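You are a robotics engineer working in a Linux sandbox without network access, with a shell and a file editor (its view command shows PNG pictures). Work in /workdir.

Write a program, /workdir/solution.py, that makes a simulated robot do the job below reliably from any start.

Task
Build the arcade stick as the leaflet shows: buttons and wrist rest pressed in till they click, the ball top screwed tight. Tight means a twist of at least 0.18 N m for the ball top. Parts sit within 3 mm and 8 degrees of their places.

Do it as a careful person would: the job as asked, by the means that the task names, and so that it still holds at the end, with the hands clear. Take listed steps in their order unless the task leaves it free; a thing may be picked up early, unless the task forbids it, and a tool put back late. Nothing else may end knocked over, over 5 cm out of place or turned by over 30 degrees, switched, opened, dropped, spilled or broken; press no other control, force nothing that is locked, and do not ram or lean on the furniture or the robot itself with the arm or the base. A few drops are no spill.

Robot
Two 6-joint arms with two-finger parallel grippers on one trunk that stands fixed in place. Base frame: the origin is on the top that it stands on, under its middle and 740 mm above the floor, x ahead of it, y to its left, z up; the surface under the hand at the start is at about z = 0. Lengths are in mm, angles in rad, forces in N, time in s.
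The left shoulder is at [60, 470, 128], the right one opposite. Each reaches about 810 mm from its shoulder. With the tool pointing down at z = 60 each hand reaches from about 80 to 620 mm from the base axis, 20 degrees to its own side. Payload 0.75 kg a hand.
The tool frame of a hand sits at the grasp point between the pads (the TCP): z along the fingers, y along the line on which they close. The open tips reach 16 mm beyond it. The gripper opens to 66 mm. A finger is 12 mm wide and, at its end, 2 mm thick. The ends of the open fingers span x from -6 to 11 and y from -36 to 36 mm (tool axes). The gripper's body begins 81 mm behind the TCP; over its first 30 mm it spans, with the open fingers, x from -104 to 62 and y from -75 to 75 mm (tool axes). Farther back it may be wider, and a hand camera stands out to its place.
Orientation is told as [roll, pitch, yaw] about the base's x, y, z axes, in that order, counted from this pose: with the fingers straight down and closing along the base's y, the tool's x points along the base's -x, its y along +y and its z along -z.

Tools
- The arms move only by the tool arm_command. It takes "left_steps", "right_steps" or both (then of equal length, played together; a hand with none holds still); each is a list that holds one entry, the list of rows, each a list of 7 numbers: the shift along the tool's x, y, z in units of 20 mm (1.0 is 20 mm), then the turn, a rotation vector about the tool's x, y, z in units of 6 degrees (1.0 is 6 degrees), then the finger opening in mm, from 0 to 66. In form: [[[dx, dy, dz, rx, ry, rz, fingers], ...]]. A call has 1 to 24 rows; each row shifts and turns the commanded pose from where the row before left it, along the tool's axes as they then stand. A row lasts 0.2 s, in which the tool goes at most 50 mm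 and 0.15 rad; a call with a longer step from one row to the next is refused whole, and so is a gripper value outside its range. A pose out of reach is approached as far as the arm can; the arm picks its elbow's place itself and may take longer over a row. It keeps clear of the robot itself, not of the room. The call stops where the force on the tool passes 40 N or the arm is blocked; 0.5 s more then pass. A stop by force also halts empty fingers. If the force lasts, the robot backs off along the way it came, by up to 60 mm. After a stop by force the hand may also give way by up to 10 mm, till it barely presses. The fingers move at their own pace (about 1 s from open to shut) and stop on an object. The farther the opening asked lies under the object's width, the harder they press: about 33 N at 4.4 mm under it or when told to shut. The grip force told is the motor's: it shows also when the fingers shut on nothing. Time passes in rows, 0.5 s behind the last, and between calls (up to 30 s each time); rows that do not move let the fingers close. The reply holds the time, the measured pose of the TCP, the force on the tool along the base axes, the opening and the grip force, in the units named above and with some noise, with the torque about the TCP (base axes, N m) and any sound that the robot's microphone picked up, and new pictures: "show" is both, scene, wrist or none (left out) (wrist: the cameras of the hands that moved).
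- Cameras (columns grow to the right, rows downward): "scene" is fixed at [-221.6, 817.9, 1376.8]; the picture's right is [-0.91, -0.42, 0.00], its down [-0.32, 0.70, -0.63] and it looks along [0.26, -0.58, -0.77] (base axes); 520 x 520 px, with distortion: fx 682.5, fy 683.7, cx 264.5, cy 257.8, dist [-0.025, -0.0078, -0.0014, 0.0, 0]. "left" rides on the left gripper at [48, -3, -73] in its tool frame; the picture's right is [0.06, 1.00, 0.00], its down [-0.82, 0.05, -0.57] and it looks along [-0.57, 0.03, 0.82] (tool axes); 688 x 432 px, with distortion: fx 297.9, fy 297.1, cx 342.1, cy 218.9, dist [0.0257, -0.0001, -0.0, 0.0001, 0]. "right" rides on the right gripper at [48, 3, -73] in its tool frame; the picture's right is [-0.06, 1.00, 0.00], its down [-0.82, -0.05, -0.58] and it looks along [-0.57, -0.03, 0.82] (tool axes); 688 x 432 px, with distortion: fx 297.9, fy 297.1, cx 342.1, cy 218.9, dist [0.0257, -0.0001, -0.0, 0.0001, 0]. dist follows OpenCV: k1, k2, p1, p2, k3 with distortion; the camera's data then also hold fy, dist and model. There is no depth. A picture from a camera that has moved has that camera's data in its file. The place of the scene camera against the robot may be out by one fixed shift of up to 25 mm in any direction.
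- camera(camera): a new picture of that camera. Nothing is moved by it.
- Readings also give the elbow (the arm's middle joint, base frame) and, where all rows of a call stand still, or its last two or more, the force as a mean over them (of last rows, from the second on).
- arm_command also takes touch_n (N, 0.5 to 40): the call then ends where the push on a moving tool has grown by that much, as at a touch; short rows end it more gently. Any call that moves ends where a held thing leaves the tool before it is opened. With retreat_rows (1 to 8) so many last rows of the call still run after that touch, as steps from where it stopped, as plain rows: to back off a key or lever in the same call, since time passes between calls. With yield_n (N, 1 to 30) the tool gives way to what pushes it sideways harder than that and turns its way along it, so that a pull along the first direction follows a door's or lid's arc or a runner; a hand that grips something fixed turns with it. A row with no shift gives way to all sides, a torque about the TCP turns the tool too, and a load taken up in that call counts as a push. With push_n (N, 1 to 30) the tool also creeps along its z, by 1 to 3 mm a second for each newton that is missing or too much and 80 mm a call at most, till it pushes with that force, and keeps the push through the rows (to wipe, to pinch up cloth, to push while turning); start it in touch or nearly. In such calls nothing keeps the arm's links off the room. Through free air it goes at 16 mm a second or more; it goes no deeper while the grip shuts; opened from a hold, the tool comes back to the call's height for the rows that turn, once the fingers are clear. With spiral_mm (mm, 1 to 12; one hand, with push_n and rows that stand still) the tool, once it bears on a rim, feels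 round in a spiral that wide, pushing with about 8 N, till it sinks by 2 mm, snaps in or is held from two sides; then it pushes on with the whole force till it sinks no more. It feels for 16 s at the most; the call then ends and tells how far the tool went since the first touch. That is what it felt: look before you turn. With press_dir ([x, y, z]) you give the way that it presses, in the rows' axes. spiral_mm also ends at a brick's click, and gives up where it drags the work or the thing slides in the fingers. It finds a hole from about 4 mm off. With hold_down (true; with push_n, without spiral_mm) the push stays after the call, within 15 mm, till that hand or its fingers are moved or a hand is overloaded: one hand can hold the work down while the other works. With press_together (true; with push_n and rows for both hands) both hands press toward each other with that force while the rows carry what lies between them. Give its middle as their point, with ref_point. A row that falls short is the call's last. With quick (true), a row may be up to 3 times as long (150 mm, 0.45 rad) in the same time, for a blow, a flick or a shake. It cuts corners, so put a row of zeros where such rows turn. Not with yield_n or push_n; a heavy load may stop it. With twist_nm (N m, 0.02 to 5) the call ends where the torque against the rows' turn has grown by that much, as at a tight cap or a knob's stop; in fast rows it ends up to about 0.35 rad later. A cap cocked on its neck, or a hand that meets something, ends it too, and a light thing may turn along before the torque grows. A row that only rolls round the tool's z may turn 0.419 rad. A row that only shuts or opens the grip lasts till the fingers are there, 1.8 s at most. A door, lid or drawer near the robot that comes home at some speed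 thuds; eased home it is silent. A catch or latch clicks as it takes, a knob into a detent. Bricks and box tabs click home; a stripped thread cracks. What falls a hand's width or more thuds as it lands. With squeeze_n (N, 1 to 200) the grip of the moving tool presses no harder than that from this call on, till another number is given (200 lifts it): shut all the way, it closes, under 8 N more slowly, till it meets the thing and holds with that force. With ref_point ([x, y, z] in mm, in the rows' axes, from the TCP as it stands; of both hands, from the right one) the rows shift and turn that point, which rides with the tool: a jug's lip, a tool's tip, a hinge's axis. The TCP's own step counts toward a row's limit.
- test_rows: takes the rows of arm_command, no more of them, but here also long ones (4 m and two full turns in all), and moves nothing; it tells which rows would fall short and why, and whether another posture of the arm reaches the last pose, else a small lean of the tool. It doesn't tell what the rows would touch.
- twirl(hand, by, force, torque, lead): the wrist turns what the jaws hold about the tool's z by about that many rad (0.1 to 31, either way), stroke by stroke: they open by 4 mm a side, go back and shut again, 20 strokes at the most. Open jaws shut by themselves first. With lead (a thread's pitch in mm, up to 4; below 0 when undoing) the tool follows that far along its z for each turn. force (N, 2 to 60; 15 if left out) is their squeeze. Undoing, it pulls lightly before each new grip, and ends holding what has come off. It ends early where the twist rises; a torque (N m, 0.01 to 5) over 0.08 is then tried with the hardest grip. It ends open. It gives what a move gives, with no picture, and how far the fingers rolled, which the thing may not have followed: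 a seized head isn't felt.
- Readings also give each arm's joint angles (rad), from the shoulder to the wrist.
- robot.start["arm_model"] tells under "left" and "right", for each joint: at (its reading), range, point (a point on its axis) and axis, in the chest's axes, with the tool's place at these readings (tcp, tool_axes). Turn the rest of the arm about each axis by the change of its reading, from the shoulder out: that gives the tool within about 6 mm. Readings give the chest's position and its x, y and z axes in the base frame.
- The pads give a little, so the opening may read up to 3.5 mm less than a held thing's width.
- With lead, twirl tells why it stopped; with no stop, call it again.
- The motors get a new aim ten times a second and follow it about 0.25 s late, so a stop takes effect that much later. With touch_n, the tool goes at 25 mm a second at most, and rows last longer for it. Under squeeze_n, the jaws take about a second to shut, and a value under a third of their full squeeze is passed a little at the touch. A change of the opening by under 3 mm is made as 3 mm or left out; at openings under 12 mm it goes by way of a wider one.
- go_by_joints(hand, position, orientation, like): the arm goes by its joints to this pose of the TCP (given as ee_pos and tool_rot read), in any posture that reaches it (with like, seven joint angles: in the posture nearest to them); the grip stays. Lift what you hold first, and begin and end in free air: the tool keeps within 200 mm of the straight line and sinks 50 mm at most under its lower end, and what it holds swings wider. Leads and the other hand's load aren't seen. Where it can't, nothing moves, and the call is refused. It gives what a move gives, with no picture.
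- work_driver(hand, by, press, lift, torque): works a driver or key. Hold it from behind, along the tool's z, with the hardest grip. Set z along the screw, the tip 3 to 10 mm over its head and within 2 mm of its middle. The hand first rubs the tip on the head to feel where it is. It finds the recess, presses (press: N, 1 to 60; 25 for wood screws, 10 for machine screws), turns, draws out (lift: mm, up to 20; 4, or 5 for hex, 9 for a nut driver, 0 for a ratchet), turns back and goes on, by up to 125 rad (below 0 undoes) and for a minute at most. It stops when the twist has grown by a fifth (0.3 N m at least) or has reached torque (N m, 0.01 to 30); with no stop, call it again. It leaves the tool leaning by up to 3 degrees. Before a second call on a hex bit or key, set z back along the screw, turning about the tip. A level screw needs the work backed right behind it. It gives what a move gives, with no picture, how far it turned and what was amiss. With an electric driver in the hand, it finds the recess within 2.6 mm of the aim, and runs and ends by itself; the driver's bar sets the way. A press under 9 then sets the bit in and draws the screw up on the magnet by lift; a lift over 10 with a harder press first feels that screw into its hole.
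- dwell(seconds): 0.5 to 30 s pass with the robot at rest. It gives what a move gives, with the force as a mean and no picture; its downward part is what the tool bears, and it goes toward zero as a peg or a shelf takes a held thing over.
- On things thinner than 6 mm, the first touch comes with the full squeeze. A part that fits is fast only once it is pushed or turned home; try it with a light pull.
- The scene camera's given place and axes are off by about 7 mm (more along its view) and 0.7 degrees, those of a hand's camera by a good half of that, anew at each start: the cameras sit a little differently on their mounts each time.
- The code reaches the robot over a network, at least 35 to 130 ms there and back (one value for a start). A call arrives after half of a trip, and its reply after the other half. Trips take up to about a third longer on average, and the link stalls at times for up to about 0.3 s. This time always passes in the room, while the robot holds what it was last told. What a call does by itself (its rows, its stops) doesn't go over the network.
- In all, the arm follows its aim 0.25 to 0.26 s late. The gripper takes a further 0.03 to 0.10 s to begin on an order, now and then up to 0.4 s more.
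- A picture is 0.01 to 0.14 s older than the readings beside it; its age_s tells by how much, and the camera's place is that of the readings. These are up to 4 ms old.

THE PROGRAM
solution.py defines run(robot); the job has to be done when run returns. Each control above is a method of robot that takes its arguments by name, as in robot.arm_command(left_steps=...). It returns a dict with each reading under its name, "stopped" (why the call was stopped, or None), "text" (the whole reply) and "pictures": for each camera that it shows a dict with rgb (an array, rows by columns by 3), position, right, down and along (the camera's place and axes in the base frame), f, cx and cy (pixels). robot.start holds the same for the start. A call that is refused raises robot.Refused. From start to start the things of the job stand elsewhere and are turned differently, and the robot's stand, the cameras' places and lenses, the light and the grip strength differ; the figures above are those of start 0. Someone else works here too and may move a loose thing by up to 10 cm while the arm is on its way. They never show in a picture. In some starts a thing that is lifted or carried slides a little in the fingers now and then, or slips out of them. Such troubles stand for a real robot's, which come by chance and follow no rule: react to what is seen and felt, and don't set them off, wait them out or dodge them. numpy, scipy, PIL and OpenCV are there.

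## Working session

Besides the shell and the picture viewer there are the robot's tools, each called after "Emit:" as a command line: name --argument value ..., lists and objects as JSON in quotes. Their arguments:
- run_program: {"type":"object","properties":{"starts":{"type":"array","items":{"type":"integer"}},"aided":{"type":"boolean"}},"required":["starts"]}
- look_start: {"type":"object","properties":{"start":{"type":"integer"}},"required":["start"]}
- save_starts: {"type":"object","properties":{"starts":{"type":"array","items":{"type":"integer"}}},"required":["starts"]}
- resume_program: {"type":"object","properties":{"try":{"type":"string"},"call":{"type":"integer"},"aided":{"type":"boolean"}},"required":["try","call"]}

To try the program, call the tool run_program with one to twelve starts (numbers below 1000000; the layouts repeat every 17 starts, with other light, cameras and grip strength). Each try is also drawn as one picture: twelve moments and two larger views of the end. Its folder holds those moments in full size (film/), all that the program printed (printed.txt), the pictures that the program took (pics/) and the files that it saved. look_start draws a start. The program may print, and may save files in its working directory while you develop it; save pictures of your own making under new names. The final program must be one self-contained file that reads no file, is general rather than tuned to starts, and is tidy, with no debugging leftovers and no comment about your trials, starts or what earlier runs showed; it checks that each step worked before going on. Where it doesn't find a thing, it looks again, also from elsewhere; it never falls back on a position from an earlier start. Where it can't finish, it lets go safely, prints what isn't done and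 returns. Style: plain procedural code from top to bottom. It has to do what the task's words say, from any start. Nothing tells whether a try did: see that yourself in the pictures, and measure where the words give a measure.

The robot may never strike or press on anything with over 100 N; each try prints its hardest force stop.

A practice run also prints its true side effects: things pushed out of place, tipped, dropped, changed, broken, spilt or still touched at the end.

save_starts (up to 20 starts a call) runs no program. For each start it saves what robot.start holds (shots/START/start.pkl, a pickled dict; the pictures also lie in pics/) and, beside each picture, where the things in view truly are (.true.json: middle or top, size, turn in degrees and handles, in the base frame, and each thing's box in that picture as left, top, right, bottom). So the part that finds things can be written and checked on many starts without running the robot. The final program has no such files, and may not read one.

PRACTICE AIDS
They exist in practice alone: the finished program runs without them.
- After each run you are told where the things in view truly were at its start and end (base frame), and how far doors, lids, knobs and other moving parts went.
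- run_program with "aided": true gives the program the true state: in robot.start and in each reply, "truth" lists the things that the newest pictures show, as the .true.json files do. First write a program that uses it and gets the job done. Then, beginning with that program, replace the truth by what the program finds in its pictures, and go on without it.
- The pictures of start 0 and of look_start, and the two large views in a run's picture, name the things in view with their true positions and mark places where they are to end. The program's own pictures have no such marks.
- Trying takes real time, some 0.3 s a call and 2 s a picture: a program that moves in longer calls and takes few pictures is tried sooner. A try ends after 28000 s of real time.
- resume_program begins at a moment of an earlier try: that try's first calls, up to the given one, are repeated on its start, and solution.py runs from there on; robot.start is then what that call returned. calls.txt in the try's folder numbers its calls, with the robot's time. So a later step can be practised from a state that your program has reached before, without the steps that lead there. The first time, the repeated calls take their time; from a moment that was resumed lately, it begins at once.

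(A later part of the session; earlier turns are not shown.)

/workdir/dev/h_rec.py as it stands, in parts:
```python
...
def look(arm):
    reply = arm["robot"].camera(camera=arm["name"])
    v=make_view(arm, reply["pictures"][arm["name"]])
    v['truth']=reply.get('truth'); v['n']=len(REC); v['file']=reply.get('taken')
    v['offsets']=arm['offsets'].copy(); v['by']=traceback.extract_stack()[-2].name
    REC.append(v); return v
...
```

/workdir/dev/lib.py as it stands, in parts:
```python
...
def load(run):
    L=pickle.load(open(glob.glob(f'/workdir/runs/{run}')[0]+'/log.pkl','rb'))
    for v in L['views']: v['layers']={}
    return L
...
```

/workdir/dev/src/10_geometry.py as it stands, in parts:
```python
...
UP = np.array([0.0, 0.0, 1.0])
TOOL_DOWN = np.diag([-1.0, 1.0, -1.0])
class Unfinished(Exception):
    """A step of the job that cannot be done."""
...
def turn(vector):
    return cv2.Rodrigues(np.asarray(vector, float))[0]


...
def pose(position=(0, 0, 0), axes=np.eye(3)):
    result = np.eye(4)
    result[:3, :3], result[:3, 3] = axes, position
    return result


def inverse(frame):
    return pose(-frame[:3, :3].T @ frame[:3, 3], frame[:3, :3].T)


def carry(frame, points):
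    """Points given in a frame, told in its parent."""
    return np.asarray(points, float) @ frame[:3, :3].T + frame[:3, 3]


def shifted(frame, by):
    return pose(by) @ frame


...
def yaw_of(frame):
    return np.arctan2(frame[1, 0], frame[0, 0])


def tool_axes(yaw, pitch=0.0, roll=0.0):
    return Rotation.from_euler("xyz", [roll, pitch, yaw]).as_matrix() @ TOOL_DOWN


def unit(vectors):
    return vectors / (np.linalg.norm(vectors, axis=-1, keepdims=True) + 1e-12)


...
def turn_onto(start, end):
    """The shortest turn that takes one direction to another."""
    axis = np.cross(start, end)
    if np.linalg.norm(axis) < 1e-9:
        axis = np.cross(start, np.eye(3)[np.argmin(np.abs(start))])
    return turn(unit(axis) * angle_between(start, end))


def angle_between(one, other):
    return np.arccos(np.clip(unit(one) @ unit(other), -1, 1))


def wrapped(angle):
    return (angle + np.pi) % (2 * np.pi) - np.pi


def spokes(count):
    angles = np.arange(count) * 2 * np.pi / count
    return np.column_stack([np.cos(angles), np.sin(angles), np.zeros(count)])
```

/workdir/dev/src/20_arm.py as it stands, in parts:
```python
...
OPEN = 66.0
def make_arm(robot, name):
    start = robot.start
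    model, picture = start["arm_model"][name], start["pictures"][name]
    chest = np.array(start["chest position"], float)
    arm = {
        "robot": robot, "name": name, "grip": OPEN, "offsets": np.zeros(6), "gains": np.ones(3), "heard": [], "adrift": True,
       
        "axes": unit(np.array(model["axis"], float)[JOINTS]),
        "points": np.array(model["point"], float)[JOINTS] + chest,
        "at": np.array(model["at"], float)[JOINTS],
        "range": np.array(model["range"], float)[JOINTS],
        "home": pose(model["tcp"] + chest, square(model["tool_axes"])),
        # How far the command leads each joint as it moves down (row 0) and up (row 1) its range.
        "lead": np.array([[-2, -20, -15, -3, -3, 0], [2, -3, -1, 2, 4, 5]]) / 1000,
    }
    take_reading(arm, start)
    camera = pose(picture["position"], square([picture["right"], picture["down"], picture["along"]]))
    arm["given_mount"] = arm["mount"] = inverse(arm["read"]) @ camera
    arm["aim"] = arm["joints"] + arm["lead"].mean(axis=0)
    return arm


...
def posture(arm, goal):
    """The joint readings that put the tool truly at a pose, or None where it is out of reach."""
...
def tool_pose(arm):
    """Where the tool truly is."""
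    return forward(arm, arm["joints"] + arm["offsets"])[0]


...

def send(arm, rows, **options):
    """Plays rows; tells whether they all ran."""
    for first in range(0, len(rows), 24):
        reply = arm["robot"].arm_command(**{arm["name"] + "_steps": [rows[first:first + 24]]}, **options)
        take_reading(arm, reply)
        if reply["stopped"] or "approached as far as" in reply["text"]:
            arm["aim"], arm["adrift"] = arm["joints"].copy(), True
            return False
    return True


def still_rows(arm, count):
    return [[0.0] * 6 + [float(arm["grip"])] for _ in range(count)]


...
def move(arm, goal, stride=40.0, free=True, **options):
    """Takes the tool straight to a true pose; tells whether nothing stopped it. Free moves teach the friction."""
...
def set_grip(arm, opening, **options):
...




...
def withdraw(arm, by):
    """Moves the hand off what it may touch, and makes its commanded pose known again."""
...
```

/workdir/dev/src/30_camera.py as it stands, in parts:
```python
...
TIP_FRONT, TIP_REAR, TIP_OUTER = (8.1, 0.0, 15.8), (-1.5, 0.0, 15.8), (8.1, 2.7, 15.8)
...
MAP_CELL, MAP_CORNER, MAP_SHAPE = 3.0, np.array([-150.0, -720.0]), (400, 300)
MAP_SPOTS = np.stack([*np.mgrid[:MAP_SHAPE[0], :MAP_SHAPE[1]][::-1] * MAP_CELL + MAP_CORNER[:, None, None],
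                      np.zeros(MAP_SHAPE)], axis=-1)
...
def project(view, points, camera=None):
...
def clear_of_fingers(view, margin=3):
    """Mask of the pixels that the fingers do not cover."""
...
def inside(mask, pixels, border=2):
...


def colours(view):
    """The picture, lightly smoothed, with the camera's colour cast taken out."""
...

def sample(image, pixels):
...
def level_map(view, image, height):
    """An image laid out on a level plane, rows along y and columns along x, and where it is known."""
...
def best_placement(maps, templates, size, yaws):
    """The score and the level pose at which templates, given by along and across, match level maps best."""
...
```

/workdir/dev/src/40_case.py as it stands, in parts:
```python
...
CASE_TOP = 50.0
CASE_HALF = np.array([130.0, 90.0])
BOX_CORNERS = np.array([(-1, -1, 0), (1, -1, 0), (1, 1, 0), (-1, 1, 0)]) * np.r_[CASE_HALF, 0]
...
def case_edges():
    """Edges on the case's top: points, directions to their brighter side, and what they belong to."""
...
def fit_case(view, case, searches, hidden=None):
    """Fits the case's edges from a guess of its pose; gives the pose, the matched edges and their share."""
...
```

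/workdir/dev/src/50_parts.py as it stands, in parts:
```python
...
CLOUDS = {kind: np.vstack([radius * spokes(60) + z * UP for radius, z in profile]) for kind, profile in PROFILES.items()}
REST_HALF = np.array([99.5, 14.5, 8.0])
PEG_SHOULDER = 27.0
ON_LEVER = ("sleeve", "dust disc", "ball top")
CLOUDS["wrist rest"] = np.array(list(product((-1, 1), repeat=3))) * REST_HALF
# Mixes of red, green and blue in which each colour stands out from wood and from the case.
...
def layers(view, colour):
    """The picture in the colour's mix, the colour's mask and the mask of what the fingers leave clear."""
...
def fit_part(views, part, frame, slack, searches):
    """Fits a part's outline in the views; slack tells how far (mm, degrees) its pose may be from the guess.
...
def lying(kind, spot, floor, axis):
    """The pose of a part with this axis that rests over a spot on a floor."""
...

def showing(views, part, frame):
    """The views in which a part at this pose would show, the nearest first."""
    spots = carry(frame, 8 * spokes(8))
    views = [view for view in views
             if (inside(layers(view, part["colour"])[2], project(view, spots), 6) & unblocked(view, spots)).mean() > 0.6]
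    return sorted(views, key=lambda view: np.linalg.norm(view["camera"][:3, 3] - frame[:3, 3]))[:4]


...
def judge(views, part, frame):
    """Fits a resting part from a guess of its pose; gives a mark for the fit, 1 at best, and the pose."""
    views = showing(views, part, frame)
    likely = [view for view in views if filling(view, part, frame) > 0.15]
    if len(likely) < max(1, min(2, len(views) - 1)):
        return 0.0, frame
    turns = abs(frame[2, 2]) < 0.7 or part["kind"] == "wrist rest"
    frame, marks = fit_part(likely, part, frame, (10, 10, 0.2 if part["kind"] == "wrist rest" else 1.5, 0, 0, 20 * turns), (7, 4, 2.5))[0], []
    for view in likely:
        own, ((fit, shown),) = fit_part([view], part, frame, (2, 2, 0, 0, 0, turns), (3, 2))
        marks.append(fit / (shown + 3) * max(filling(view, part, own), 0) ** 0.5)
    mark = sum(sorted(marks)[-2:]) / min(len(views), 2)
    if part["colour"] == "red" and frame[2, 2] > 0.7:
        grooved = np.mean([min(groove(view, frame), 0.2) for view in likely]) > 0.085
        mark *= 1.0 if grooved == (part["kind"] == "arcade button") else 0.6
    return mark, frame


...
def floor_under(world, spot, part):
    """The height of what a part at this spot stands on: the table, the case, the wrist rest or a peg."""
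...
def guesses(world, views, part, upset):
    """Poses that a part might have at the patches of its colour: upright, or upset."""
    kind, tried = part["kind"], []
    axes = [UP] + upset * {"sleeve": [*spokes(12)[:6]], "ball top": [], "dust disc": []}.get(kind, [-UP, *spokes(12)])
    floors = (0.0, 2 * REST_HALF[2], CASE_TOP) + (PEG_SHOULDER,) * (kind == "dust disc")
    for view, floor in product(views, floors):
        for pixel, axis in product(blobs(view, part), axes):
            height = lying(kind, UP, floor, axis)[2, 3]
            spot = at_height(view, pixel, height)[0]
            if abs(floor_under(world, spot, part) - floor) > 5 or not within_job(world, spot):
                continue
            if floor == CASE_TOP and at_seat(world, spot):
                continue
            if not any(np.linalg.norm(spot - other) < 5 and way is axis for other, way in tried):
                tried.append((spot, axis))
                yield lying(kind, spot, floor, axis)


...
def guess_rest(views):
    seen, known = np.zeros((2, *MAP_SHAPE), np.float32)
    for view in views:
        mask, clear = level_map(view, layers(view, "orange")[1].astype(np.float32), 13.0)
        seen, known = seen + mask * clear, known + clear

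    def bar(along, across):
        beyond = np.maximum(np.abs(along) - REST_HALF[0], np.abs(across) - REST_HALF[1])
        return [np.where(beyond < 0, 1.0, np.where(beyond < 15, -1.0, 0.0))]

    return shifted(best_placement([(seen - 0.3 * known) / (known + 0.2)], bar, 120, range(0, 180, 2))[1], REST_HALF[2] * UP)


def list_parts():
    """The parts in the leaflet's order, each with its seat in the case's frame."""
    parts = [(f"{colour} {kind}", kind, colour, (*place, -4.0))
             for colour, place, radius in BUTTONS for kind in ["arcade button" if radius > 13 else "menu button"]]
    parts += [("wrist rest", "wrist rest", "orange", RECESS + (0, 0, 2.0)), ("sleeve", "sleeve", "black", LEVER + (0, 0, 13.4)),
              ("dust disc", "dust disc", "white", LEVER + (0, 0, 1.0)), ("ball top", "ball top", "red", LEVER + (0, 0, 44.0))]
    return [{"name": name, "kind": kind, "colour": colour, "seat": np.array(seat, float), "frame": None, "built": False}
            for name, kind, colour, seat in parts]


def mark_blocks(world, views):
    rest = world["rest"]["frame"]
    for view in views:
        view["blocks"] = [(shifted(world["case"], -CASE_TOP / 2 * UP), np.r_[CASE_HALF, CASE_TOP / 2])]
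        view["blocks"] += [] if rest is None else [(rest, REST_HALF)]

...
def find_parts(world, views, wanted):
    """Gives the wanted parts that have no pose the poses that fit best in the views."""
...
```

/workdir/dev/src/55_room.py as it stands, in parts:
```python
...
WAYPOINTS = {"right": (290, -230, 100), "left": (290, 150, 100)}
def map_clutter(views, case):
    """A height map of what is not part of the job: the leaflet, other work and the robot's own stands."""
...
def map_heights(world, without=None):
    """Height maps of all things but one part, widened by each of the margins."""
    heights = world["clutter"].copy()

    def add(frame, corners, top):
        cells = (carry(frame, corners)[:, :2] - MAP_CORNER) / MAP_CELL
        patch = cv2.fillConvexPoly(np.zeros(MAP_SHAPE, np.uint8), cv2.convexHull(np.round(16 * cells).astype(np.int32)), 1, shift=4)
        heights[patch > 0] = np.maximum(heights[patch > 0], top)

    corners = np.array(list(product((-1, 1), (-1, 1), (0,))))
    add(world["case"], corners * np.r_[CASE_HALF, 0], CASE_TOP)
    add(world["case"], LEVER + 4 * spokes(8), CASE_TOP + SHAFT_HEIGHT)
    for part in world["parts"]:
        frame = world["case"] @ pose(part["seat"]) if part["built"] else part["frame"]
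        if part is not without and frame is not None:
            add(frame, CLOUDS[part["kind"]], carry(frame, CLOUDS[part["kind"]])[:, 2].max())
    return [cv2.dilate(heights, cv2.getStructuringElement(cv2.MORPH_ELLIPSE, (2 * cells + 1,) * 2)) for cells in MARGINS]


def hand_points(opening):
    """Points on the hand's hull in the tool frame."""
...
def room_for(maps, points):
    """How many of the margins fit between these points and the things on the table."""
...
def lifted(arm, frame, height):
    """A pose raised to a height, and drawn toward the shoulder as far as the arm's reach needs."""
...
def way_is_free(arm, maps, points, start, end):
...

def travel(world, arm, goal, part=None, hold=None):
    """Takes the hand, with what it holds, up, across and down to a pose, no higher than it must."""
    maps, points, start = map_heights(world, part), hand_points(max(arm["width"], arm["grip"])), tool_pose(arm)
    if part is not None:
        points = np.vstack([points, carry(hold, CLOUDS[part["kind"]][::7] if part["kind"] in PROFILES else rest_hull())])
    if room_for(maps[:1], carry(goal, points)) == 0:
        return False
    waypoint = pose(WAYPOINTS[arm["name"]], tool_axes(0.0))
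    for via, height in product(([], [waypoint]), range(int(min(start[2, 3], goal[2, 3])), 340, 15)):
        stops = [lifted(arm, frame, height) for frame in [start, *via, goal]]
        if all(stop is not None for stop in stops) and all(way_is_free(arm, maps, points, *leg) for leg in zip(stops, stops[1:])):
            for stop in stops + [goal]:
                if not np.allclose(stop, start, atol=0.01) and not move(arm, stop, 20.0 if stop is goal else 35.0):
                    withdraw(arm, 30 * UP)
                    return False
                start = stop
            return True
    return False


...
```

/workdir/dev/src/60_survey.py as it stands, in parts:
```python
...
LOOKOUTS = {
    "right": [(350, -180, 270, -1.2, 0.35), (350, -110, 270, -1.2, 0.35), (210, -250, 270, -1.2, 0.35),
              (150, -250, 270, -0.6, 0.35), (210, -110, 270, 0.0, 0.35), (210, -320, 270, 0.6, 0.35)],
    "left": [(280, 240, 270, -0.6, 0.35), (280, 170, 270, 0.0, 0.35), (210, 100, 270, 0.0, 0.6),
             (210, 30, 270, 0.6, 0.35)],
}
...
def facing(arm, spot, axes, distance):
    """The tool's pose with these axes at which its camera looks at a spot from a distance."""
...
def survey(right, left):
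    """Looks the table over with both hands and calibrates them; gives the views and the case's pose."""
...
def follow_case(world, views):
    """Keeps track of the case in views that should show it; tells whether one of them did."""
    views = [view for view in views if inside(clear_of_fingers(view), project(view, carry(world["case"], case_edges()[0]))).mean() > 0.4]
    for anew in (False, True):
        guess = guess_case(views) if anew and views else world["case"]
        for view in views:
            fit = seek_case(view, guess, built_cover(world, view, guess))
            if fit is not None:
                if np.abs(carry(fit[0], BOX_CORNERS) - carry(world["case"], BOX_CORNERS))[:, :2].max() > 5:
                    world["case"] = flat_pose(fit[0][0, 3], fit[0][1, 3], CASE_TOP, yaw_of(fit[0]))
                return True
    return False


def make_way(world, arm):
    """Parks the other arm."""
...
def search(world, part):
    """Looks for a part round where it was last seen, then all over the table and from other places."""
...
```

View /tmp/a.png

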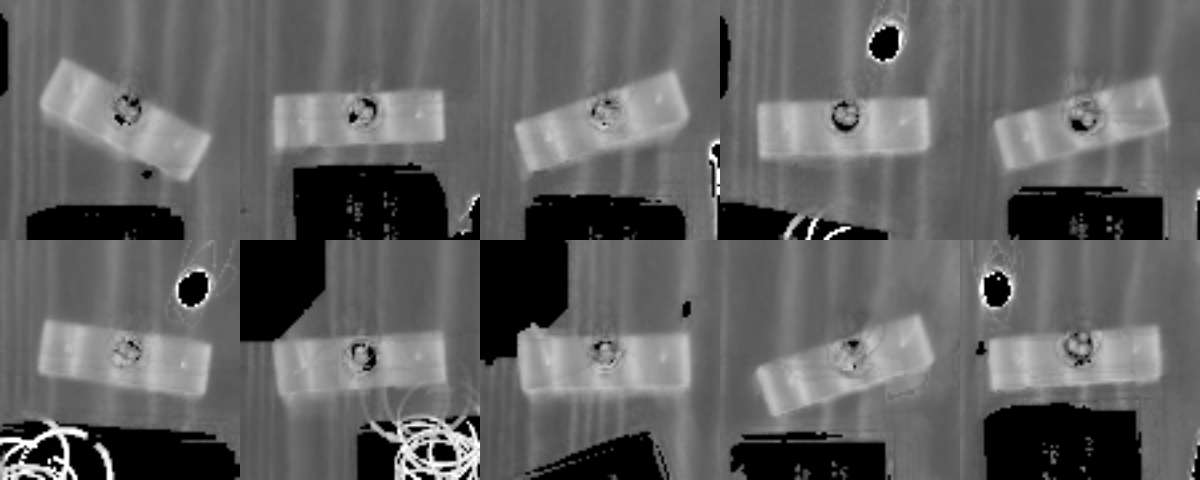

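```bash
cd /workdir && python3 - <<'E'
import re
def sub(f,a,b,n=1):
    s=open(f).read(); assert a in s,(f,a); open(f,'w').write(s.replace(a,b) if n==0 else s.replace(a,b,n))
f='dev/src/20_arm.py'
sub(f,'''"offsets": np.zeros(6), "gains": np.ones(3), "heard": [], "adrift": True,
       
''','''"heard": [], "adrift": True,
        "offsets": np.zeros(6), "gains": np.ones(3),
''')
sub(f,'''**options)




def settle''','''**options)


def settle''')
open(f,'a').write('\n\n')
f='dev/src/50_parts.py'
sub(f,'ON_LEVER = ("sleeve", "dust disc", "ball top")\n','')
sub(f,'''    turns = abs(frame[2, 2]) < 0.7 or part["kind"] == "wrist rest"
    frame, marks = fit_part(''','''    turns = has_heading(part["kind"], frame)
    frame, marks = fit_part(''')
sub(f,'''def showing(views''','''def has_heading(kind, frame):
    """Whether a resting part's outline changes as it turns on the table."""
    return kind == "wrist rest" or (kind != "ball top" and abs(frame[2, 2]) < 0.7)


def showing(views''')
sub(f,'''    return sorted(views, key=lambda view: np.linalg.norm(view["camera"][:3, 3] - frame[:3, 3]))[:4]''',
'''    if part["kind"] == "sleeve":
        # Seen nearly end on, the sleeve's glossy flank mirrors the table.
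        views = [view for view in views if abs(unit(view["camera"][:3, 3] - frame[:3, 3]) @ frame[:3, 2]) < 0.93] or views
    return sorted(views, key=lambda view: np.linalg.norm(view["camera"][:3, 3] - frame[:3, 3]))[:4]''')
sub(f,'''.get(kind, [-UP, *spokes(12)])''','''.get(kind, [-UP, *spokes(12) + 0.12 * UP])''')
sub(f,'''    seen, known = np.zeros((2, *MAP_SHAPE), np.float32)
    for view in views:
        mask, clear = level_map(view, layers(view, "orange")[1].astype(np.float32), 13.0)
        seen, known = seen + mask * clear, known + clear

    def bar(along, across):
        beyond = np.maximum(np.abs(along) - REST_HALF[0], np.abs(across) - REST_HALF[1])
        return [np.where(beyond < 0, 1.0, np.where(beyond < 15, -1.0, 0.0))]

    return shifted(best_placement([(seen - 0.3 * known) / (known + 0.2)], bar, 120, range(0, 180, 2))[1], REST_HALF[2] * UP)
''','''    seen, known = np.zeros((2, *MAP_SHAPE), np.float32)
    for view in views:
        mask, clear = level_map(view, layers(view, "orange")[1].astype(np.float32), 13.0)
        seen, known = seen + mask * clear, known + clear
    return best_bar((seen - 0.3 * known) / (known + 0.2), REST_HALF)


def find_board(views):
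    """The pose of the peg board, whose wood is redder than the table's."""
    tint, known = np.zeros((2, *MAP_SHAPE), np.float32)
    for view in views:
        image, clear = level_map(view, colours(view), 2 * BOARD_HALF[2])
        red, green, blue = image.transpose(2, 0, 1) + 2
        clear &= (blue < 0.73 * red) & (blue > 0.35 * red) & (green > 0.74 * red) & (green > 50)
        tint, known = tint + clear * (red - green) / (red + green), known + clear
    tint /= known + 1e-3
    return best_bar(np.clip(tint - np.median(tint[known > 0]), 0, 0.035), BOARD_HALF)


def best_bar(evidence, half):
    """The pose on the table at which a box of this half size covers the most evidence and has the least round it."""
    def bar(along, across):
        beyond = np.maximum(np.abs(along) - half[0], np.abs(across) - half[1])
        return [np.where(beyond < 0, 1.0, np.where(beyond < 15, -1.0, 0.0))]

    return shifted(best_placement([evidence], bar, 120, range(0, 180, 2))[1], half[2] * UP)
''')
sub(f,'PEG_SHOULDER = 27.0\n','BOARD_HALF = np.array([95.0, 28.0, 6.0])\nPEG_SHOULDER, PEG_TOP, PEG_SPACING = 27.0, 34.0, 62.0\n')
sub(f,'RECESS + (0, 0, 2.0)','RECESS + (0, 0, 3.0)')
sub(f,'''"frame": None, "built": False}''','''"frame": None, "hold": None, "built": False, "blocked": []}''')
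f='dev/src/55_room.py'
sub(f,'''    for part in world["parts"]:
        frame = world["case"] @ pose(part["seat"]) if part["built"] else part["frame"]
        if part is not without and frame is not None:
            add(frame, CLOUDS[part["kind"]], carry(frame, CLOUDS[part["kind"]])[:, 2].max())
''','''    add(world["board"], corners * BOARD_HALF, 2 * BOARD_HALF[2])
    for peg in (-1, 1):
        add(world["board"], 5 * spokes(8) + (peg * PEG_SPACING, 0, 0), PEG_TOP)
    for part in world["parts"]:
        frame = world["case"] @ pose(part["seat"]) if part["built"] else part["frame"]
        if part is not without and frame is not None:
            points = carry(frame, CLOUDS[part["kind"]])
            for top in np.unique(np.ceil(points[:, 2] / 4) * 4)[-3:]:
                add(pose(), points[points[:, 2] > top - 4], min(top, points[:, 2].max()))
''')
sub(f,'''    corners = np.array(list(product((-1, 1), (-1, 1), (0,))))
    add(world["case"], corners * np.r_[CASE_HALF, 0], CASE_TOP)''','''    add(world["case"], BOX_CORNERS, CASE_TOP)''')
sub(f,'add(world["board"], corners * BOARD_HALF,','add(world["board"], np.sign(BOX_CORNERS) * BOARD_HALF,')
s=open(f).read()
i=s.index('def travel(')
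s=s[:i]+'''def hull(kind):
    """A few points on a part's surface."""
    if kind == "wrist rest":
        return np.array(list(product(np.linspace(-1, 1, 15), (-1, 1), (-1,)))) * REST_HALF
    return CLOUDS[kind][::7]


def travel(world, arm, goal, part=None):
    """Takes the hand, with the part that it holds, up, across and down to a pose, no higher than it must."""
    maps, points, start = map_heights(world, part), hand_points(max(arm["width"], arm["grip"])), tool_pose(arm)
    if part is not None:
        points = np.vstack([points, carry(part["hold"], hull(part["kind"]))])
    if room_for(maps[:1], carry(goal, points)) == 0:
        return False
    waypoint = pose(WAYPOINTS[arm["name"]], tool_axes(0.0))
    for via, height in product(([], [waypoint]), range(int(min(start[2, 3], goal[2, 3])), 340, 15)):
        stops = [lifted(arm, frame, height) for frame in [start, *via, goal]]
        if all(stop is not None for stop in stops) and all(way_is_free(arm, maps, points, *leg) for leg in zip(stops, stops[1:])):
            for stop in stops + [goal]:
                if not np.allclose(stop, start, atol=0.01) and not move(arm, stop, 20.0 if stop is goal else 35.0):
                    withdraw(arm, 30 * UP)
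                    return False
                start = stop
            return True
    return False


'''
open(f,'w').write(s)
E
cat > dev/src/70_handle.py <<'E'
# ---------------------------------------------------------------- taking parts and setting them down

# For each kind: the point on its axis that is gripped, where that point lies in the tool frame,
# and how far the hand may lean when it builds the part in.
GRIPS = {
    "arcade button": (5.0, (3.0, 0, 9.5), 0.46),
    "menu button": (5.0, (3.0, 0, 9.5), 0.46),
    "wrist rest": (2.0, (3.0, 0, 11.5), 0.05),
    "sleeve": (7.0, (3.0, 0, 10.0), 0.2),
    "dust disc": (0.0, (3.0, 0, 11.5), 0.2),
    "ball top": (0.0, (0.0, 0, 7.0), 0.07),
}
YAWS = np.radians(np.arange(-180, 180, 15))
PITCHES = (0.0, -0.15, 0.15, -0.3, 0.3, -0.45, 0.45, -0.6, 0.6, -0.75, 0.75)
HOVER = 45.0
# What it costs to have room for only so many of the margins.
CRAMPED = (np.inf, 12, 6, 3, 1.5, 0.5, 0)


def is_endwise(kind, hold):
    """Whether a part is held by its ends."""
    return kind != "ball top" and abs(hold[1, 2]) > 0.7


def toward_hand(kind, frame, axes):
    """A part's pose, told end for end where it is the same both ways and its top points away from the hand."""
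    flip = kind in ("sleeve", "dust disc") and frame[:3, 2] @ axes[:, 2] > 0
    return frame @ np.diag([-1.0, 1, -1, 1]) if flip else frame


def grasp_pose(kind, frame, axes):
    """The tool's pose, with these axes, that grips a resting part."""
    along, point, _ = GRIPS[kind]
    along *= not is_endwise(kind, axes.T @ frame[:3, :3])
    tool = pose(carry(toward_hand(kind, frame, axes), along * UP) - axes @ point, axes)
    floor = carry(frame, CLOUDS[kind])[:, 2].min()
    if kind == "dust disc":
        floor = -np.inf if abs(floor - PEG_SHOULDER) < 4 or floor > CASE_TOP + 15 else floor - 1.3
    elif floor > CASE_TOP - 20:
        floor = max(floor, CASE_TOP)
    return shifted(tool, max(floor + 1.0 - carry(tool, [TIP_FRONT, TIP_REAR])[:, 2].min(), 0) * UP)


def breadth(kind, hold):
    """How wide a part is between the fingers."""
    return np.ptp(CLOUDS[kind] @ hold[1, :3])


def backed(tool, distance):
    return tool @ pose(-distance * UP)


def lean_of(hold):
    """The hand's pitch at which the part that it holds is upright."""
    return np.arctan2(hold[0, 2], -hold[2, 2])


def upright_axes(hold, yaw):
    """The tool's axes, at a yaw, at which the part that it holds is upright."""
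    return turn(yaw * UP) @ turn_onto(TOOL_DOWN @ hold[:3, 2], UP) @ TOOL_DOWN


def can_build(world, arm, kind, hold):
    """Whether a part can be built in as this hand holds it."""
    return arm is world["right"] and angle_between(hold[:3, 2], -UP) < GRIPS[kind][2]


def ease(arm, tool):
    """A cost for the wrist's turn from the middle of its range and for stretching; None out of reach."""
    joints = posture(arm, tool)
    return None if joints is None else 0.25 * joints[5] ** 2 + 3 * max(0.6 - joints[2], 0)


def plan_grasp(world, part):
    """The best grasp of a part: the arm, the tool's axes and the opening; None if there is none."""
    kind, frame, maps, best = part["kind"], part["frame"], map_heights(world, part), (np.inf, None)
    way = frame[:3, 0] if kind == "wrist rest" else frame[:3, 2]
    quarters = (0, 2) if kind in ("wrist rest", "ball top") else range(4)
    yaws = YAWS if np.hypot(*way[:2]) < 0.04 else np.arctan2(way[1], way[0]) + np.pi / 2 * np.array(quarters)
    for arm, yaw, pitch in product((world["right"], world["left"]), yaws, PITCHES[:3] if kind == "wrist rest" else PITCHES):
        axes = tool_axes(yaw, pitch)
        tool = grasp_pose(kind, frame, axes)
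        costs = [ease(arm, place) for place in (tool, backed(tool, HOVER))]
        if None in costs:
            continue
        hold = inverse(tool) @ toward_hand(kind, frame, axes)
        cost = max(costs) + 4 * abs(pitch) + 8 * sum(np.abs(tool - other).max() < 12 and angle_between(axes[:, 0], other[:3, 0]) < 0.6
                                                     for other in part["blocked"])
        if not can_build(world, arm, kind, hold):
            cost += 25 if is_endwise(kind, hold) else 5 + 8 * max(abs(lean_of(hold)) - 0.7, 0)
        for gap in (20, 14, 9):
            opening = breadth(kind, hold) + gap
            room = min(room_for(maps, carry(backed(tool, back), hand_points(wide)))
                       for back, wide in ((0, opening), (HOVER / 2, opening), (HOVER, OPEN)))
            if cost + 0.1 * (20 - gap) + CRAMPED[room] < best[0]:
                best = (cost + 0.1 * (20 - gap) + CRAMPED[room], (arm, axes, opening))
    return best[1]


def hand_view(view):
    """A view with its camera told in the tool frame."""
    return dict(view, camera=view["mount"], blocks=())


def measure_hold(view, part):
    """Where a part sits in the fingers, from a view of that hand and where it sat before; None if it is not seen."""
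    kind, best = part["kind"], (0.45, None)
    slack = {"wrist rest": (5, 0.5, 0, 0, 0, 1), "ball top": (5, 0.5, 1, 0, 0, 0)}.get(kind, (5, 0.5, 3, 0, 0, 0))
    for shift in ((0, 0, 0), (0, 0, 4), (4, 0, 0), (-4, 0, 0))[:1 if kind == "wrist rest" else 4]:
        fitted, ((fit, shown),) = fit_part([hand_view(view)], part, shifted(part["hold"], shift), slack, (12, 8, 5, 3, 2))
        if fit / (shown + 3) > best[0] + 0.03:
            best = (fit / (shown + 3), fitted)
        if best[0] > 0.75:
            break
    return best[1]


def see_part(world, view, part):
    """A resting part's pose as a close view shows it, or None where it is not about where it was."""
    mark_blocks(world, [view])
    kind, frame = part["kind"], part["frame"]
    frame = pose(lying(kind, frame[:3, 3], floor_under(world, frame[:3, 3], part), frame[:3, 2])[:3, 3], frame[:3, :3])
    frame = fit_part([view], part, frame, (10, 10, 0, 0, 0, 10 * has_heading(kind, frame)), (24, 16, 10, 6))[0]
    mark, frame = judge([view], part, frame)
    return frame if mark > 0.55 else None


def look_closely(world, arm, part, axes):
    """A resting part's pose as the hand sees it from just above its grasp, or None."""
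    above = backed(grasp_pose(part["kind"], part["frame"], axes), HOVER)
    for aside in (40, 20, 0) if part["kind"] == "sleeve" else (0, 30):
        if travel(world, arm, above @ pose((aside, 0, 0))):
            view = look(arm)
            frame = see_part(world, view, part)
            if frame is not None:
                hole = find_hole(view, frame[:3, 3])[1] if part["kind"] == "ball top" else None
                return frame if hole is None else pose(frame[:3, 3], turn_onto(UP, -hole))
    return None


def still_holds(arm, part):
    """Whether a part is still between the fingers; if not, notes where it was lost."""
    if part["hold"] is not None and arm["width"] < 0.55 * breadth(part["kind"], part["hold"]):
        print(f"The {part['name']} slipped out of the fingers.")
        part["hold"], part["last seen"] = None, tool_pose(arm)[:3, 3] * (1, 1, 0)
    return part["hold"] is not None


def pick(world, arm, part, axes, opening):
    """Looks at a part from close by, takes it and lifts it; tells whether the hand has it."""
    kind, before, arm["grip"] = part["kind"], part["frame"], OPEN
    part["last seen"], part["frame"] = before[:3, 3], look_closely(world, arm, part, axes)
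    frame = part["frame"]
    if frame is None or np.linalg.norm((frame - before)[:3, 3]) > 9 or angle_between(frame[:3, 2], before[:3, 2]) > 0.35:
        return False
    if has_heading(kind, frame):
        axes = frame[:3, :3] @ before[:3, :3].T @ axes
    tool, arm["grip"] = grasp_pose(kind, frame, axes), opening
    if (move(arm, backed(tool, HOVER - 5), 15) and move(arm, backed(tool, 7), 5, touch_n=12) and move(arm, tool, 4, False)
            and np.linalg.norm((tool_pose(arm) - tool)[:3, 3]) < 3):
        settle(arm, tool, 0.7, 4)
        set_grip(arm, 0, squeeze_n=SQUEEZE.get(kind, 200))
        hold = inverse(tool_pose(arm)) @ toward_hand(kind, frame, axes)
        if -6 < arm["width"] - breadth(kind, hold) < 2.5:
            part["hold"], part["frame"] = shifted(hold, (0, -hold[1, 3], 0)), None
            withdraw(arm, 30 * UP)
            return still_holds(arm, part)
        set_grip(arm, opening)
    part["blocked"].append(tool)
    withdraw(arm, HOVER * -axes[:, 2])
    return False


SQUEEZE = {"dust disc": 12}


def fetch(world, part):
    """Finds a part and takes it with the hand that suits it; gives that arm, or None."""
    if part["frame"] is None:
        search(world, part)
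    grasp = plan_grasp(world, part)
    if grasp is None:
        part["last seen"], part["frame"] = part["frame"][:3, 3], None
        return None
    make_way(world, grasp[0])
    return grasp[0] if pick(world, grasp[0], part, *grasp[1:]) else None


def resting_axes(kind, hold, yaw):
    """The tool's axes, at a yaw, that stand a held part up, or else lay it as a step toward that."""
    lean, most = lean_of(hold), max(PITCHES)
    if is_endwise(kind, hold):
        return tool_axes(yaw)
    if abs(lean) < most and abs(hold[1, 2]) < 0.3:
        return upright_axes(hold, yaw)
    if kind != "ball top" and abs(lean) > most + 0.25:
        lean -= np.sign(lean) * np.pi / 2
    return tool_axes(yaw, np.clip(lean, -most, most))


def plan_setting(world, arm, part):
    """The tool's pose that rests its part on a free patch of the table within the right hand's reach."""
    kind, hold, maps, best = part["kind"], part["hold"], map_heights(world, part), (np.inf, None)
    free, clear_of_tall = (cv2.distanceTransform(np.uint8(maps[0] <= height), cv2.DIST_L2, 5) * MAP_CELL for height in (0, 30))
    cost = (np.linalg.norm(MAP_SPOTS - tool_pose(arm)[:3, 3], axis=2) / 100
            - np.minimum(free, 80) / 10 - np.minimum(clear_of_tall, 130) / 20)[::8, ::8].ravel()
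    spots = MAP_SPOTS[::8, ::8].reshape(-1, 3)
    usable = (free[::8, ::8].ravel() > 22) & (spots[:, 0] > 110)
    for one, reach in ((world["right"], 520), (arm, 560)):
        away = np.linalg.norm((spots - one["points"][1])[:, :2], axis=1)
        usable &= (away < reach) & (away > 230)
    for index in np.flatnonzero(usable)[np.argsort(cost[usable])][:80]:
        for yaw in YAWS[::2]:
            axes = resting_axes(kind, hold, yaw)
            frame = lying(kind, spots[index], 0.3, axes @ hold[:3, 2])
            tool = pose(frame[:3, 3] - axes @ hold[:3, 3], axes)
            tool = shifted(tool, max(0.5 - carry(tool, [TIP_FRONT, TIP_REAR])[:, 2].min(), 0) * UP)
            total = cost[index] + CRAMPED[room_for(maps, carry(tool, hand_points(arm["width"] + 20)))]
            if kind == "wrist rest":
                total += CRAMPED[room_for(maps, carry(tool @ hold, hull(kind)) + UP)]
            if total < best[0]:
                costs = [ease(arm, place) for place in (tool, shifted(tool, 30 * UP))]
                if None not in costs and total + max(costs) < best[0]:
                    best = (total + max(costs), tool)
    return best[1]


def set_down(world, arm, part):
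    """Rests a held part on the table, as nearly upright as the hand can, and lets go."""
    kind, seen = part["kind"], measure_hold(look(arm), part)
    part["hold"] = part["hold"] if seen is None else seen
    tool = plan_setting(world, arm, part)
    if tool is None or not travel(world, arm, shifted(tool, 25 * UP), part):
        return
    if move(arm, shifted(tool, 4 * UP), 5, touch_n=10):
        move(arm, tool, 2, False)
    if still_holds(arm, part):
        frame = tool_pose(arm) @ part["hold"]
        if kind != "ball top" and frame[2, 2] > 0.9:
            frame[:3, :3] = turn_onto(frame[:3, 2], UP) @ frame[:3, :3]
        part["frame"], part["hold"], part["blocked"] = frame, None, []
        set_grip(arm, arm["width"] + 5)
    set_grip(arm, arm["grip"] + 12)
    withdraw(arm, HOVER * -tool[:3, 2])


E
cat > dev/src/75_ball.py <<'E'
# ---------------------------------------------------------------- the ball's hole

# Where the right hand holds the ball out, and how the left hand is turned to look at it.
SHOWING = pose((330, 0, 260), tool_axes(np.radians(60), -1.0))
PEERING = tool_axes(np.radians(-120), -1.0)


def find_hole(view, centre):
    """How clearly a view shows the ball's hole, a dark spot with red all round it, and its direction or None."""
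    red, green, _ = colours(view).transpose(2, 0, 1) + 6
    toward = turn_onto(UP, unit(view["camera"][:3, 3] - centre))
    grid = np.radians(np.array(list(product(np.arange(-66, 67, 1.5), repeat=2))))
    grid = grid[np.hypot(*grid.T) < np.radians(66)]
    frames = toward @ Rotation.from_rotvec(np.column_stack([grid, np.zeros(len(grid))])).as_matrix()

    def ring(image, radius):
        points = centre + np.einsum("nij,kj->nki", frames, radius * spokes(12) + 16.3 * UP)
        return sample(image, project(view, points).reshape(len(frames), -1, 2))

    dark = np.log(np.hstack([ring(red, 0.8), ring(red, 1.8)]).mean(axis=1))
    score = (np.log(np.sort(ring(red, 4.3))[:, 1]) - dark) * (np.sort(ring(red / green, 4.3))[:, 2] > 1.3)
    if score.max() < 0.25:
        return 0.0, None
    near = frames[:, :, 2] @ frames[score.argmax(), :, 2] > np.cos(0.2)
    weights = near * np.maximum(score - 0.5 * score.max(), 0)
    return score.max(), unit(weights @ frames[:, :, 2])


def inspect_ball(world, part):
    """Shows the held ball to the left camera and notes which way its hole points; tells whether that was seen."""
    right, left, found = world["right"], world["left"], []
    left["grip"] = OPEN
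    if not (travel(world, right, SHOWING, part) and still_holds(right, part)
            and travel(world, left, facing(left, SHOWING[:3, 3], PEERING, 185))):
        return False
    view = look(right)
    seen = measure_hold(view, part)
    part["hold"] = part["hold"] if seen is None else seen
    found.append(find_hole(hand_view(view), part["hold"][:3, 3]))
    for roll in (0.0, 2.0, -2.0):
        if move(right, SHOWING @ pose(axes=turn(roll * UP))) and still_holds(right, part):
            view = look(left)
            ball, ((fit, _),) = fit_part([view], part, tool_pose(right) @ part["hold"], (15, 15, 15, 0, 0, 0), (28, 18, 10, 6, 3, 2))
            score, hole = find_hole(view, ball[:3, 3])
            if fit > 15 and hole is not None:
                found.append((score, tool_pose(right)[:3, :3].T @ hole))
    make_way(world, right)
    if not still_holds(right, part):
        return False
    best = max(found, key=lambda entry: entry[0])[1]
    # An unseen hole may lie under a finger.
    hole = unit(np.array([0.0, 1.0, -0.3])) if best is None else unit(
        sum(score * way for score, way in found if way is not None and angle_between(way, best) < 0.2))
    part["hold"][:3, :3] = turn_onto(UP, -hole)
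    return best is not None


E
cat > dev/src/80_build.py <<'E'
# ---------------------------------------------------------------- building

# For each kind: how far above its seat it first meets the case or the lever, and where it is let go.
HEIGHTS = {"arcade button": (16.2, 10.0), "menu button": (16.2, 10.0), "wrist rest": (5.0, 1.5),
           "sleeve": (37.0, 4.0), "dust disc": (37.0, 8.0), "ball top": (9.0, 0.0)}
CLOSED_TIPS = np.array([3.3, 0.0, 15.8])


def covered(view, kind, frame):
    """Mask of the pixels that a part covers."""
    pixels = project(view, carry(frame, CLOUDS[kind] * (1 + 2 / np.abs(CLOUDS[kind]).max(axis=0))))
    mask = np.zeros(view["picture"]["rgb"].shape[:2], np.uint8)
    if (pixels[:, 0] > -1e4).any():
        cv2.fillConvexPoly(mask, cv2.convexHull(pixels[pixels[:, 0] > -1e4].astype(np.int32)), 1)
    return mask > 0


def cover(world, view, case):
    """Mask of the pixels that the fingers, a held part and the parts built in so far cover."""
    frames = [(part["kind"], case @ pose(part["seat"]) if part["built"] else view["tool"] @ part["hold"])
              for part in world["parts"] if part["built"] or part["hold"] is not None]
    return np.any([covered(view, *entry) for entry in frames] + [~clear_of_fingers(view)], axis=0)


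def see_case(world, view):
    """The case's pose as a close view shows it, or None where it is not about where it was."""
    case, edges, share = fit_case(view, world["case"], (12, 8, 5, 3, 2, 2), cover(world, view, world["case"]))
    near = np.linalg.norm(carry(case, BOX_CORNERS) - carry(world["case"], BOX_CORNERS), axis=1).max() < 9
    return case if near and share > 0.55 and len(edges[0]) > 50 else None


def find_case_again(world, part=None):
    """Looks for the case from high up with the right hand."""
    arm, views = world["right"], []
    for x, y, z, yaw, pitch in LOOKOUTS["right"]:
        if travel(world, arm, pose((x, y, z), tool_axes(yaw, pitch)), part):
            views.append(look(arm))
            if len(views) > 1 and follow_case(world, views):
                return


def seat_options(world, part):
    """The poses of the right hand that would hold a part in its seat, the best first."""
    arm, kind, hold, maps, options = world["right"], part["kind"], part["hold"], map_heights(world, part), []
    (entry, release), yaws = HEIGHTS[kind], YAWS
    if kind == "wrist rest":
        yaws = yaw_of(world["case"]) - yaw_of(pose(axes=upright_axes(hold, 0.0)) @ hold) + np.array([0, np.pi])
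    for yaw in yaws:
        axes = upright_axes(hold, yaw)
        tool = pose(carry(world["case"], part["seat"]) - axes @ hold[:3, 3], axes)
        room = room_for(maps, carry(shifted(tool, release * UP), hand_points(breadth(kind, hold) + 8)))
        cost = ease(arm, shifted(tool, (entry + 25) * UP))
        if room > 0 and cost is not None:
            shown = inside(arm["clear"], project(dict(arm["lens"], camera=shifted(tool, (entry + 15) * UP) @ arm["mount"]),
                                                 carry(world["case"], case_edges()[0])))
            options.append((cost + CRAMPED[min(room + 2, 6)] - min(shown.sum(), 250) / 60, tool))
    return [tool for _, tool in sorted(options, key=lambda option: option[0])]


def line_up(world, part):
    """Carries a part over its seat and looks at both; gives the tool's pose that seats it, or None."""
    arm, kind, skipped = world["right"], part["kind"], 0
    view = look(arm)
    arm["clear"], arm["lens"] = ~covered(view, kind, view["tool"] @ part["hold"]) & clear_of_fingers(view), view
    for _ in range(5):
        options = seat_options(world, part)
        if not options or not can_build(world, arm, kind, part["hold"]):
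            return None
        tool = options[min(skipped, len(options) - 1)]
        arrived = travel(world, arm, shifted(tool, (HEIGHTS[kind][0] + 15) * UP), part)
        if not still_holds(arm, part):
            return None
        if not arrived:
            skipped += 1
            continue
        view = look(arm)
        hold = measure_hold(view, part)
        if hold is None:
            return None
        part["hold"], case = hold, see_case(world, view)
        if case is None:
            find_case_again(world, part)
            skipped += 1
            if not still_holds(arm, part):
                return None
            continue
        axes = turn_onto(tool[:3, :3] @ hold[:3, 2], case[:3, 2]) @ tool[:3, :3]
        if kind == "wrist rest":
            axes = turn(UP * wrapped(2 * (yaw_of(case) - yaw_of(pose(axes=axes) @ hold))) / 2) @ axes
        world["near case"] = case
        return pose(carry(case, part["seat"]) - axes @ hold[:3, 3], axes)
    return None


def lower(arm, tool, first, last):
    """Lowers the hand from one height over a pose to another; tells whether nothing held it up."""
    for height in np.linspace(first, last, int(np.ceil((first - last) / 2.5)) + 1):
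        goal = shifted(tool, height * UP)
        if not move(arm, goal, 3, False) or tool_pose(arm)[2, 3] - goal[2, 3] > 1.6:
            return False
    return True


def feel_for_seat(arm):
    """Lets the hand feel round for the seat of a part that bears on a rim."""
    send(arm, still_rows(arm, 2), push_n=8, spiral_mm=4)
    arm["aim"], arm["adrift"] = arm["joints"].copy(), True


def insert(world, part, tool):
    """Lowers a lined-up part into its seat and lets go; tells whether it went in."""
    arm, (entry, release) = world["right"], HEIGHTS[part["kind"]]
    settle(arm, shifted(tool, (entry + 4) * UP), 0.3)
    if not lower(arm, tool, entry + 1.5, release) and still_holds(arm, part):
        feel_for_seat(arm)
    if not still_holds(arm, part) or tool_pose(arm)[2, 3] - tool[2, 3] > release + 2:
        withdraw(arm, (entry + 15) * UP)
        return False
    set_grip(arm, arm["width"] + 9)
    part["hold"] = None
    withdraw(arm, (tool[2, 3] + entry + 30 - tool_pose(arm)[2, 3]) * UP)
    return True


def is_seated(world, view, part):
    """Whether a view shows a part in its seat."""
    case = see_case(world, view)
    if case is None:
        return False
    seat = case @ pose(part["seat"])
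    view["blocks"] = ()
    frame, ((fit, shown),) = fit_part([view], part, seat, (3, 3, 1, 0, 0, 0), (6, 4, 2.5))
    return fit > 0.5 * shown > 5 and np.linalg.norm((frame - seat)[:3, 3]) < 3


def press(world, part, axes):
    """Presses a part home with the closed fingers; tells whether it clicked."""
    arm = world["right"]
    spot = carry(world["near case"], part["seat"] + CLOUDS[part["kind"]][:, 2].max() * UP)
    tool = pose(spot - axes @ CLOSED_TIPS, axes)
    set_grip(arm, 0)
    if move(arm, shifted(tool, 12 * UP), 10) and settle(arm, shifted(tool, 4 * UP), 0.8, 4):
        for depth in range(0, 16, 2):
            if clicked(arm) or not move(arm, shifted(tool, -depth * UP), 2, False) or arm["force"][2] > 33:
                break
    withdraw(arm, 35 * UP)
    return clicked(arm)


def clicked(arm):
    return any("snap" in sound or "click" in sound for sound in arm["heard"])


def install(world, part):
    """Builds in the part that the right hand holds; tells whether that worked."""
    arm, kind = world["right"], part["kind"]
    if kind == "ball top" and not inspect_ball(world, part):
        return False
    tool = line_up(world, part)
    if tool is None:
        return False
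    arm["heard"].clear()
    if kind == "ball top":
        return screw_on(world, part, tool)
    if not insert(world, part, tool):
        return False
    set_grip(arm, OPEN)
    seated = is_seated(world, look(arm), part)
    return press(world, part, tool[:3, :3]) if kind not in ("sleeve", "dust disc") else True


def build_in(world, part):
    """Takes a part, by way of the table where it must change hands or be righted, and builds it in."""
    for _ in range(14):
        on_top = [other for other in world["parts"] if part is world["rest"] and other is not part and other["frame"] is not None
                  and 0 < floor_under(world, other["frame"][:3, 3], other) < PEG_SHOULDER]
        taken = on_top[0] if on_top else part
        arm = fetch(world, taken)
        if arm is None:
            continue
        if taken is part and can_build(world, arm, part["kind"], part["hold"]) and install(world, part):
            part["built"] = True
            return
        for _ in range(3):
            if still_holds(arm, taken):
                set_down(world, arm, taken)
        if taken["hold"] is not None:
            raise Unfinished(f"the {taken['name']} could not be set down")
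    raise Unfinished(f"the {part['name']} could not be built in")


def look_round(robot):
    """Calibrates the arms and maps the table."""
    right, left, parts = make_arm(robot, "right"), make_arm(robot, "left"), list_parts()
    views, case = survey(right, left)
    world = {"right": right, "left": left, "case": case, "parts": parts, "board": find_board(views),
             "clutter": map_clutter(views, case), "rest": next(part for part in parts if part["kind"] == "wrist rest")}
    find_parts(world, views, parts)
    return world


E
sed -i 's/built_cover(/cover(/' dev/src/60_survey.py
cat > dev/t7.py <<'E'
exec(open('/workdir/dev/lib.py').read())
for r in ['012_start%d'%i for i in (1,2,3,5,7,8,9,12,13,14)]+['011_start0','011_start4']:
    L=load(r); V=L['views']; parts=list_parts()
    W={'case':L['case'],'parts':parts,'rest':parts[8],'clutter':map_clutter(V,L['case']),'board':find_board(V),**L['arms']}
    find_parts(W,V,parts); o=[]
    if r=='012_start8': parts[9]['frame']=lying('sleeve',carry(L['case'],(143.8,-54.7,0)),0,(0.1,-1,0))
    for p in parts:
        if p['frame'] is None: o.append('MISSING'); continue
        t=time.time(); g=plan_grasp(W,p)
        if g is None: o.append('NONE')
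        else:
            e=Rotation.from_matrix(g[1]@TOOL_DOWN).as_euler('xyz'); tool=grasp_pose(p['kind'],p['frame'],g[1]); p['hold']=inverse(tool)@toward_hand(p['kind'],p['frame'],g[1])
            s=f"{g[0]['name'][0]}{e[1]:.2f}/{g[2]-breadth(p['kind'],p['hold']):.0f}"
            if can_build(W,g[0],p['kind'],p['hold']):
                v=V[0]; W['right']['clear']=clear_of_fingers(dict(v,width=30)); W['right']['lens']=v; s+=f"s{len(seat_options(W,p))}"
            else:
                g[0]['joints']=posture(g[0],tool); g[0]['width']=30; q=plan_setting(W,g[0],p); s+=f"->{None if q is None else q[:2,3].round()}"
            o.append(s)
        p['built']=True;p['frame']=None;p['hold']=None
    print(r,W['board'][:2,3],np.degrees(yaw_of(W['board'])).round(),' '.join(o))
E
time python3 dev/t7.py
```

```text
012_start1 [ 297. -387.] 26.0 r-0.30/20s22 l0.00/20->[117. -74.] l0.15/20->[118. -72.] r-0.30/20s16 r-0.45/20s15 r0.00/20s23 r0.00/20s18 r0.00/20s22 r0.00/20s2 r0.00/20s22 r0.00/20s22 r0.00/20s22
012_start2 [ 321. -354.] 0.0 r-0.30/20s22 r-0.30/20s22 r0.00/20s22 r0.00/20s19 r0.00/20s17 r0.45/20s18 r0.00/20s11 r-0.30/20s12 r0.00/14s2 r0.00/20s22 r0.00/20s22 r0.00/20s22
012_start3 [ 312. -369.] 162.0 r0.00/20s23 r-0.30/20s22 r-0.30/20s22 r-0.45/20s16 r0.00/20s22 r-0.15/20s22 r-0.30/20s5 r0.00/20s16 r0.00/20s2 r0.00/20s22 r0.00/20s22 r0.00/20s22
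012_start5 [ 291. -378.] 0.0 r-0.45/20s22 r0.00/20s22 l0.15/20->[142.  -2.] r-0.30/20s14 l0.00/20->[138.  21.] r0.00/20s22 r-0.30/20s5 r0.00/20s17 r0.00/9s2 r0.00/20s22 r0.00/20s22 r0.00/20s22
012_start7 [ 309. -354.] 166.0 r-0.15/20s22 l0.00/20->[141.  24.] r0.00/20s22 l0.00/20->[141.  24.] r0.00/20s18 r-0.15/20s22 r-0.45/20s5 r0.00/20s23 r0.00/20s2 r0.00/20s22 r0.00/20s22 r0.00/20s22
012_start8 [ 309. -330.] 10.0 r-0.30/20s22 r-0.30/20s22 r0.15/20s22 r0.00/20s14 r0.00/20s18 r0.00/20s21 r-0.30/20s4 l-0.45/20->[209.  25.] r0.00/9s2 r-0.30/20->[ 477. -504.] r0.00/20s22 r0.00/20s22
012_start9 [ 201. -339.] 176.0 r-0.45/20s21 l0.00/20->[165.  22.] r-0.45/20s22 r0.00/20s16 r-0.15/20s15 r0.00/20s22 r0.00/20s17 r0.30/20s11 r0.00/20s2 r0.00/20s22 r0.00/20s22 r0.00/20s22
012_start12 [ 210. -357.] 0.0 r-0.30/20s22 r-0.30/20s22 l-0.30/20->[138.  24.] l0.00/20->[117.  24.] r-0.30/20s15 r-0.15/20s22 r-0.15/20s18 r-0.45/20s11 r0.00/20s1 r0.00/20s22 r0.00/20s22 r0.00/20s22
012_start13 [ 363. -372.] 162.0 r-0.30/20s22 l0.00/20->[137. -51.] l0.00/20->[137. -51.] r-0.30/20s16 r-0.30/20s14 r0.00/20s22 r0.00/20s13 r0.00/20s17 r0.00/9s2 r0.00/20s22 r0.00/20s22 r0.00/20s22
012_start14 [ 324. -411.] 176.0 r0.00/20s23 r-0.30/20s22 r0.00/20s22 l-0.60/20->[162.  27.] r-0.15/20s18 r0.00/20s22 r0.00/20s19 r0.00/20s14 r0.00/20s2 r0.00/20s22 r0.00/20s22 r0.00/20s22
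011_start0 [ 228. -411.] 0.0 r-0.15/20s22 r-0.15/20s22 l0.00/20->[308. -27.] r-0.30/20s15 r0.00/20s19 r0.45/20s17 r0.00/20s20 r0.30/20s12 r0.00/20s2 r0.00/20s22 r0.00/20s22 r0.00/20s22
011_start4 [ 381. -474.] 18.0 r0.45/20s23 r0.00/20s23 r-0.15/20s22 r0.00/20s18 r-0.45/20s16 r-0.15/20s22 r0.00/20s18 r0.00/20s21 r0.00/14s2 r0.00/20s23 r0.00/20s23 r0.00/20s23
real	3m54.029s
user	4m1.227s
sys	0m1.714s
```

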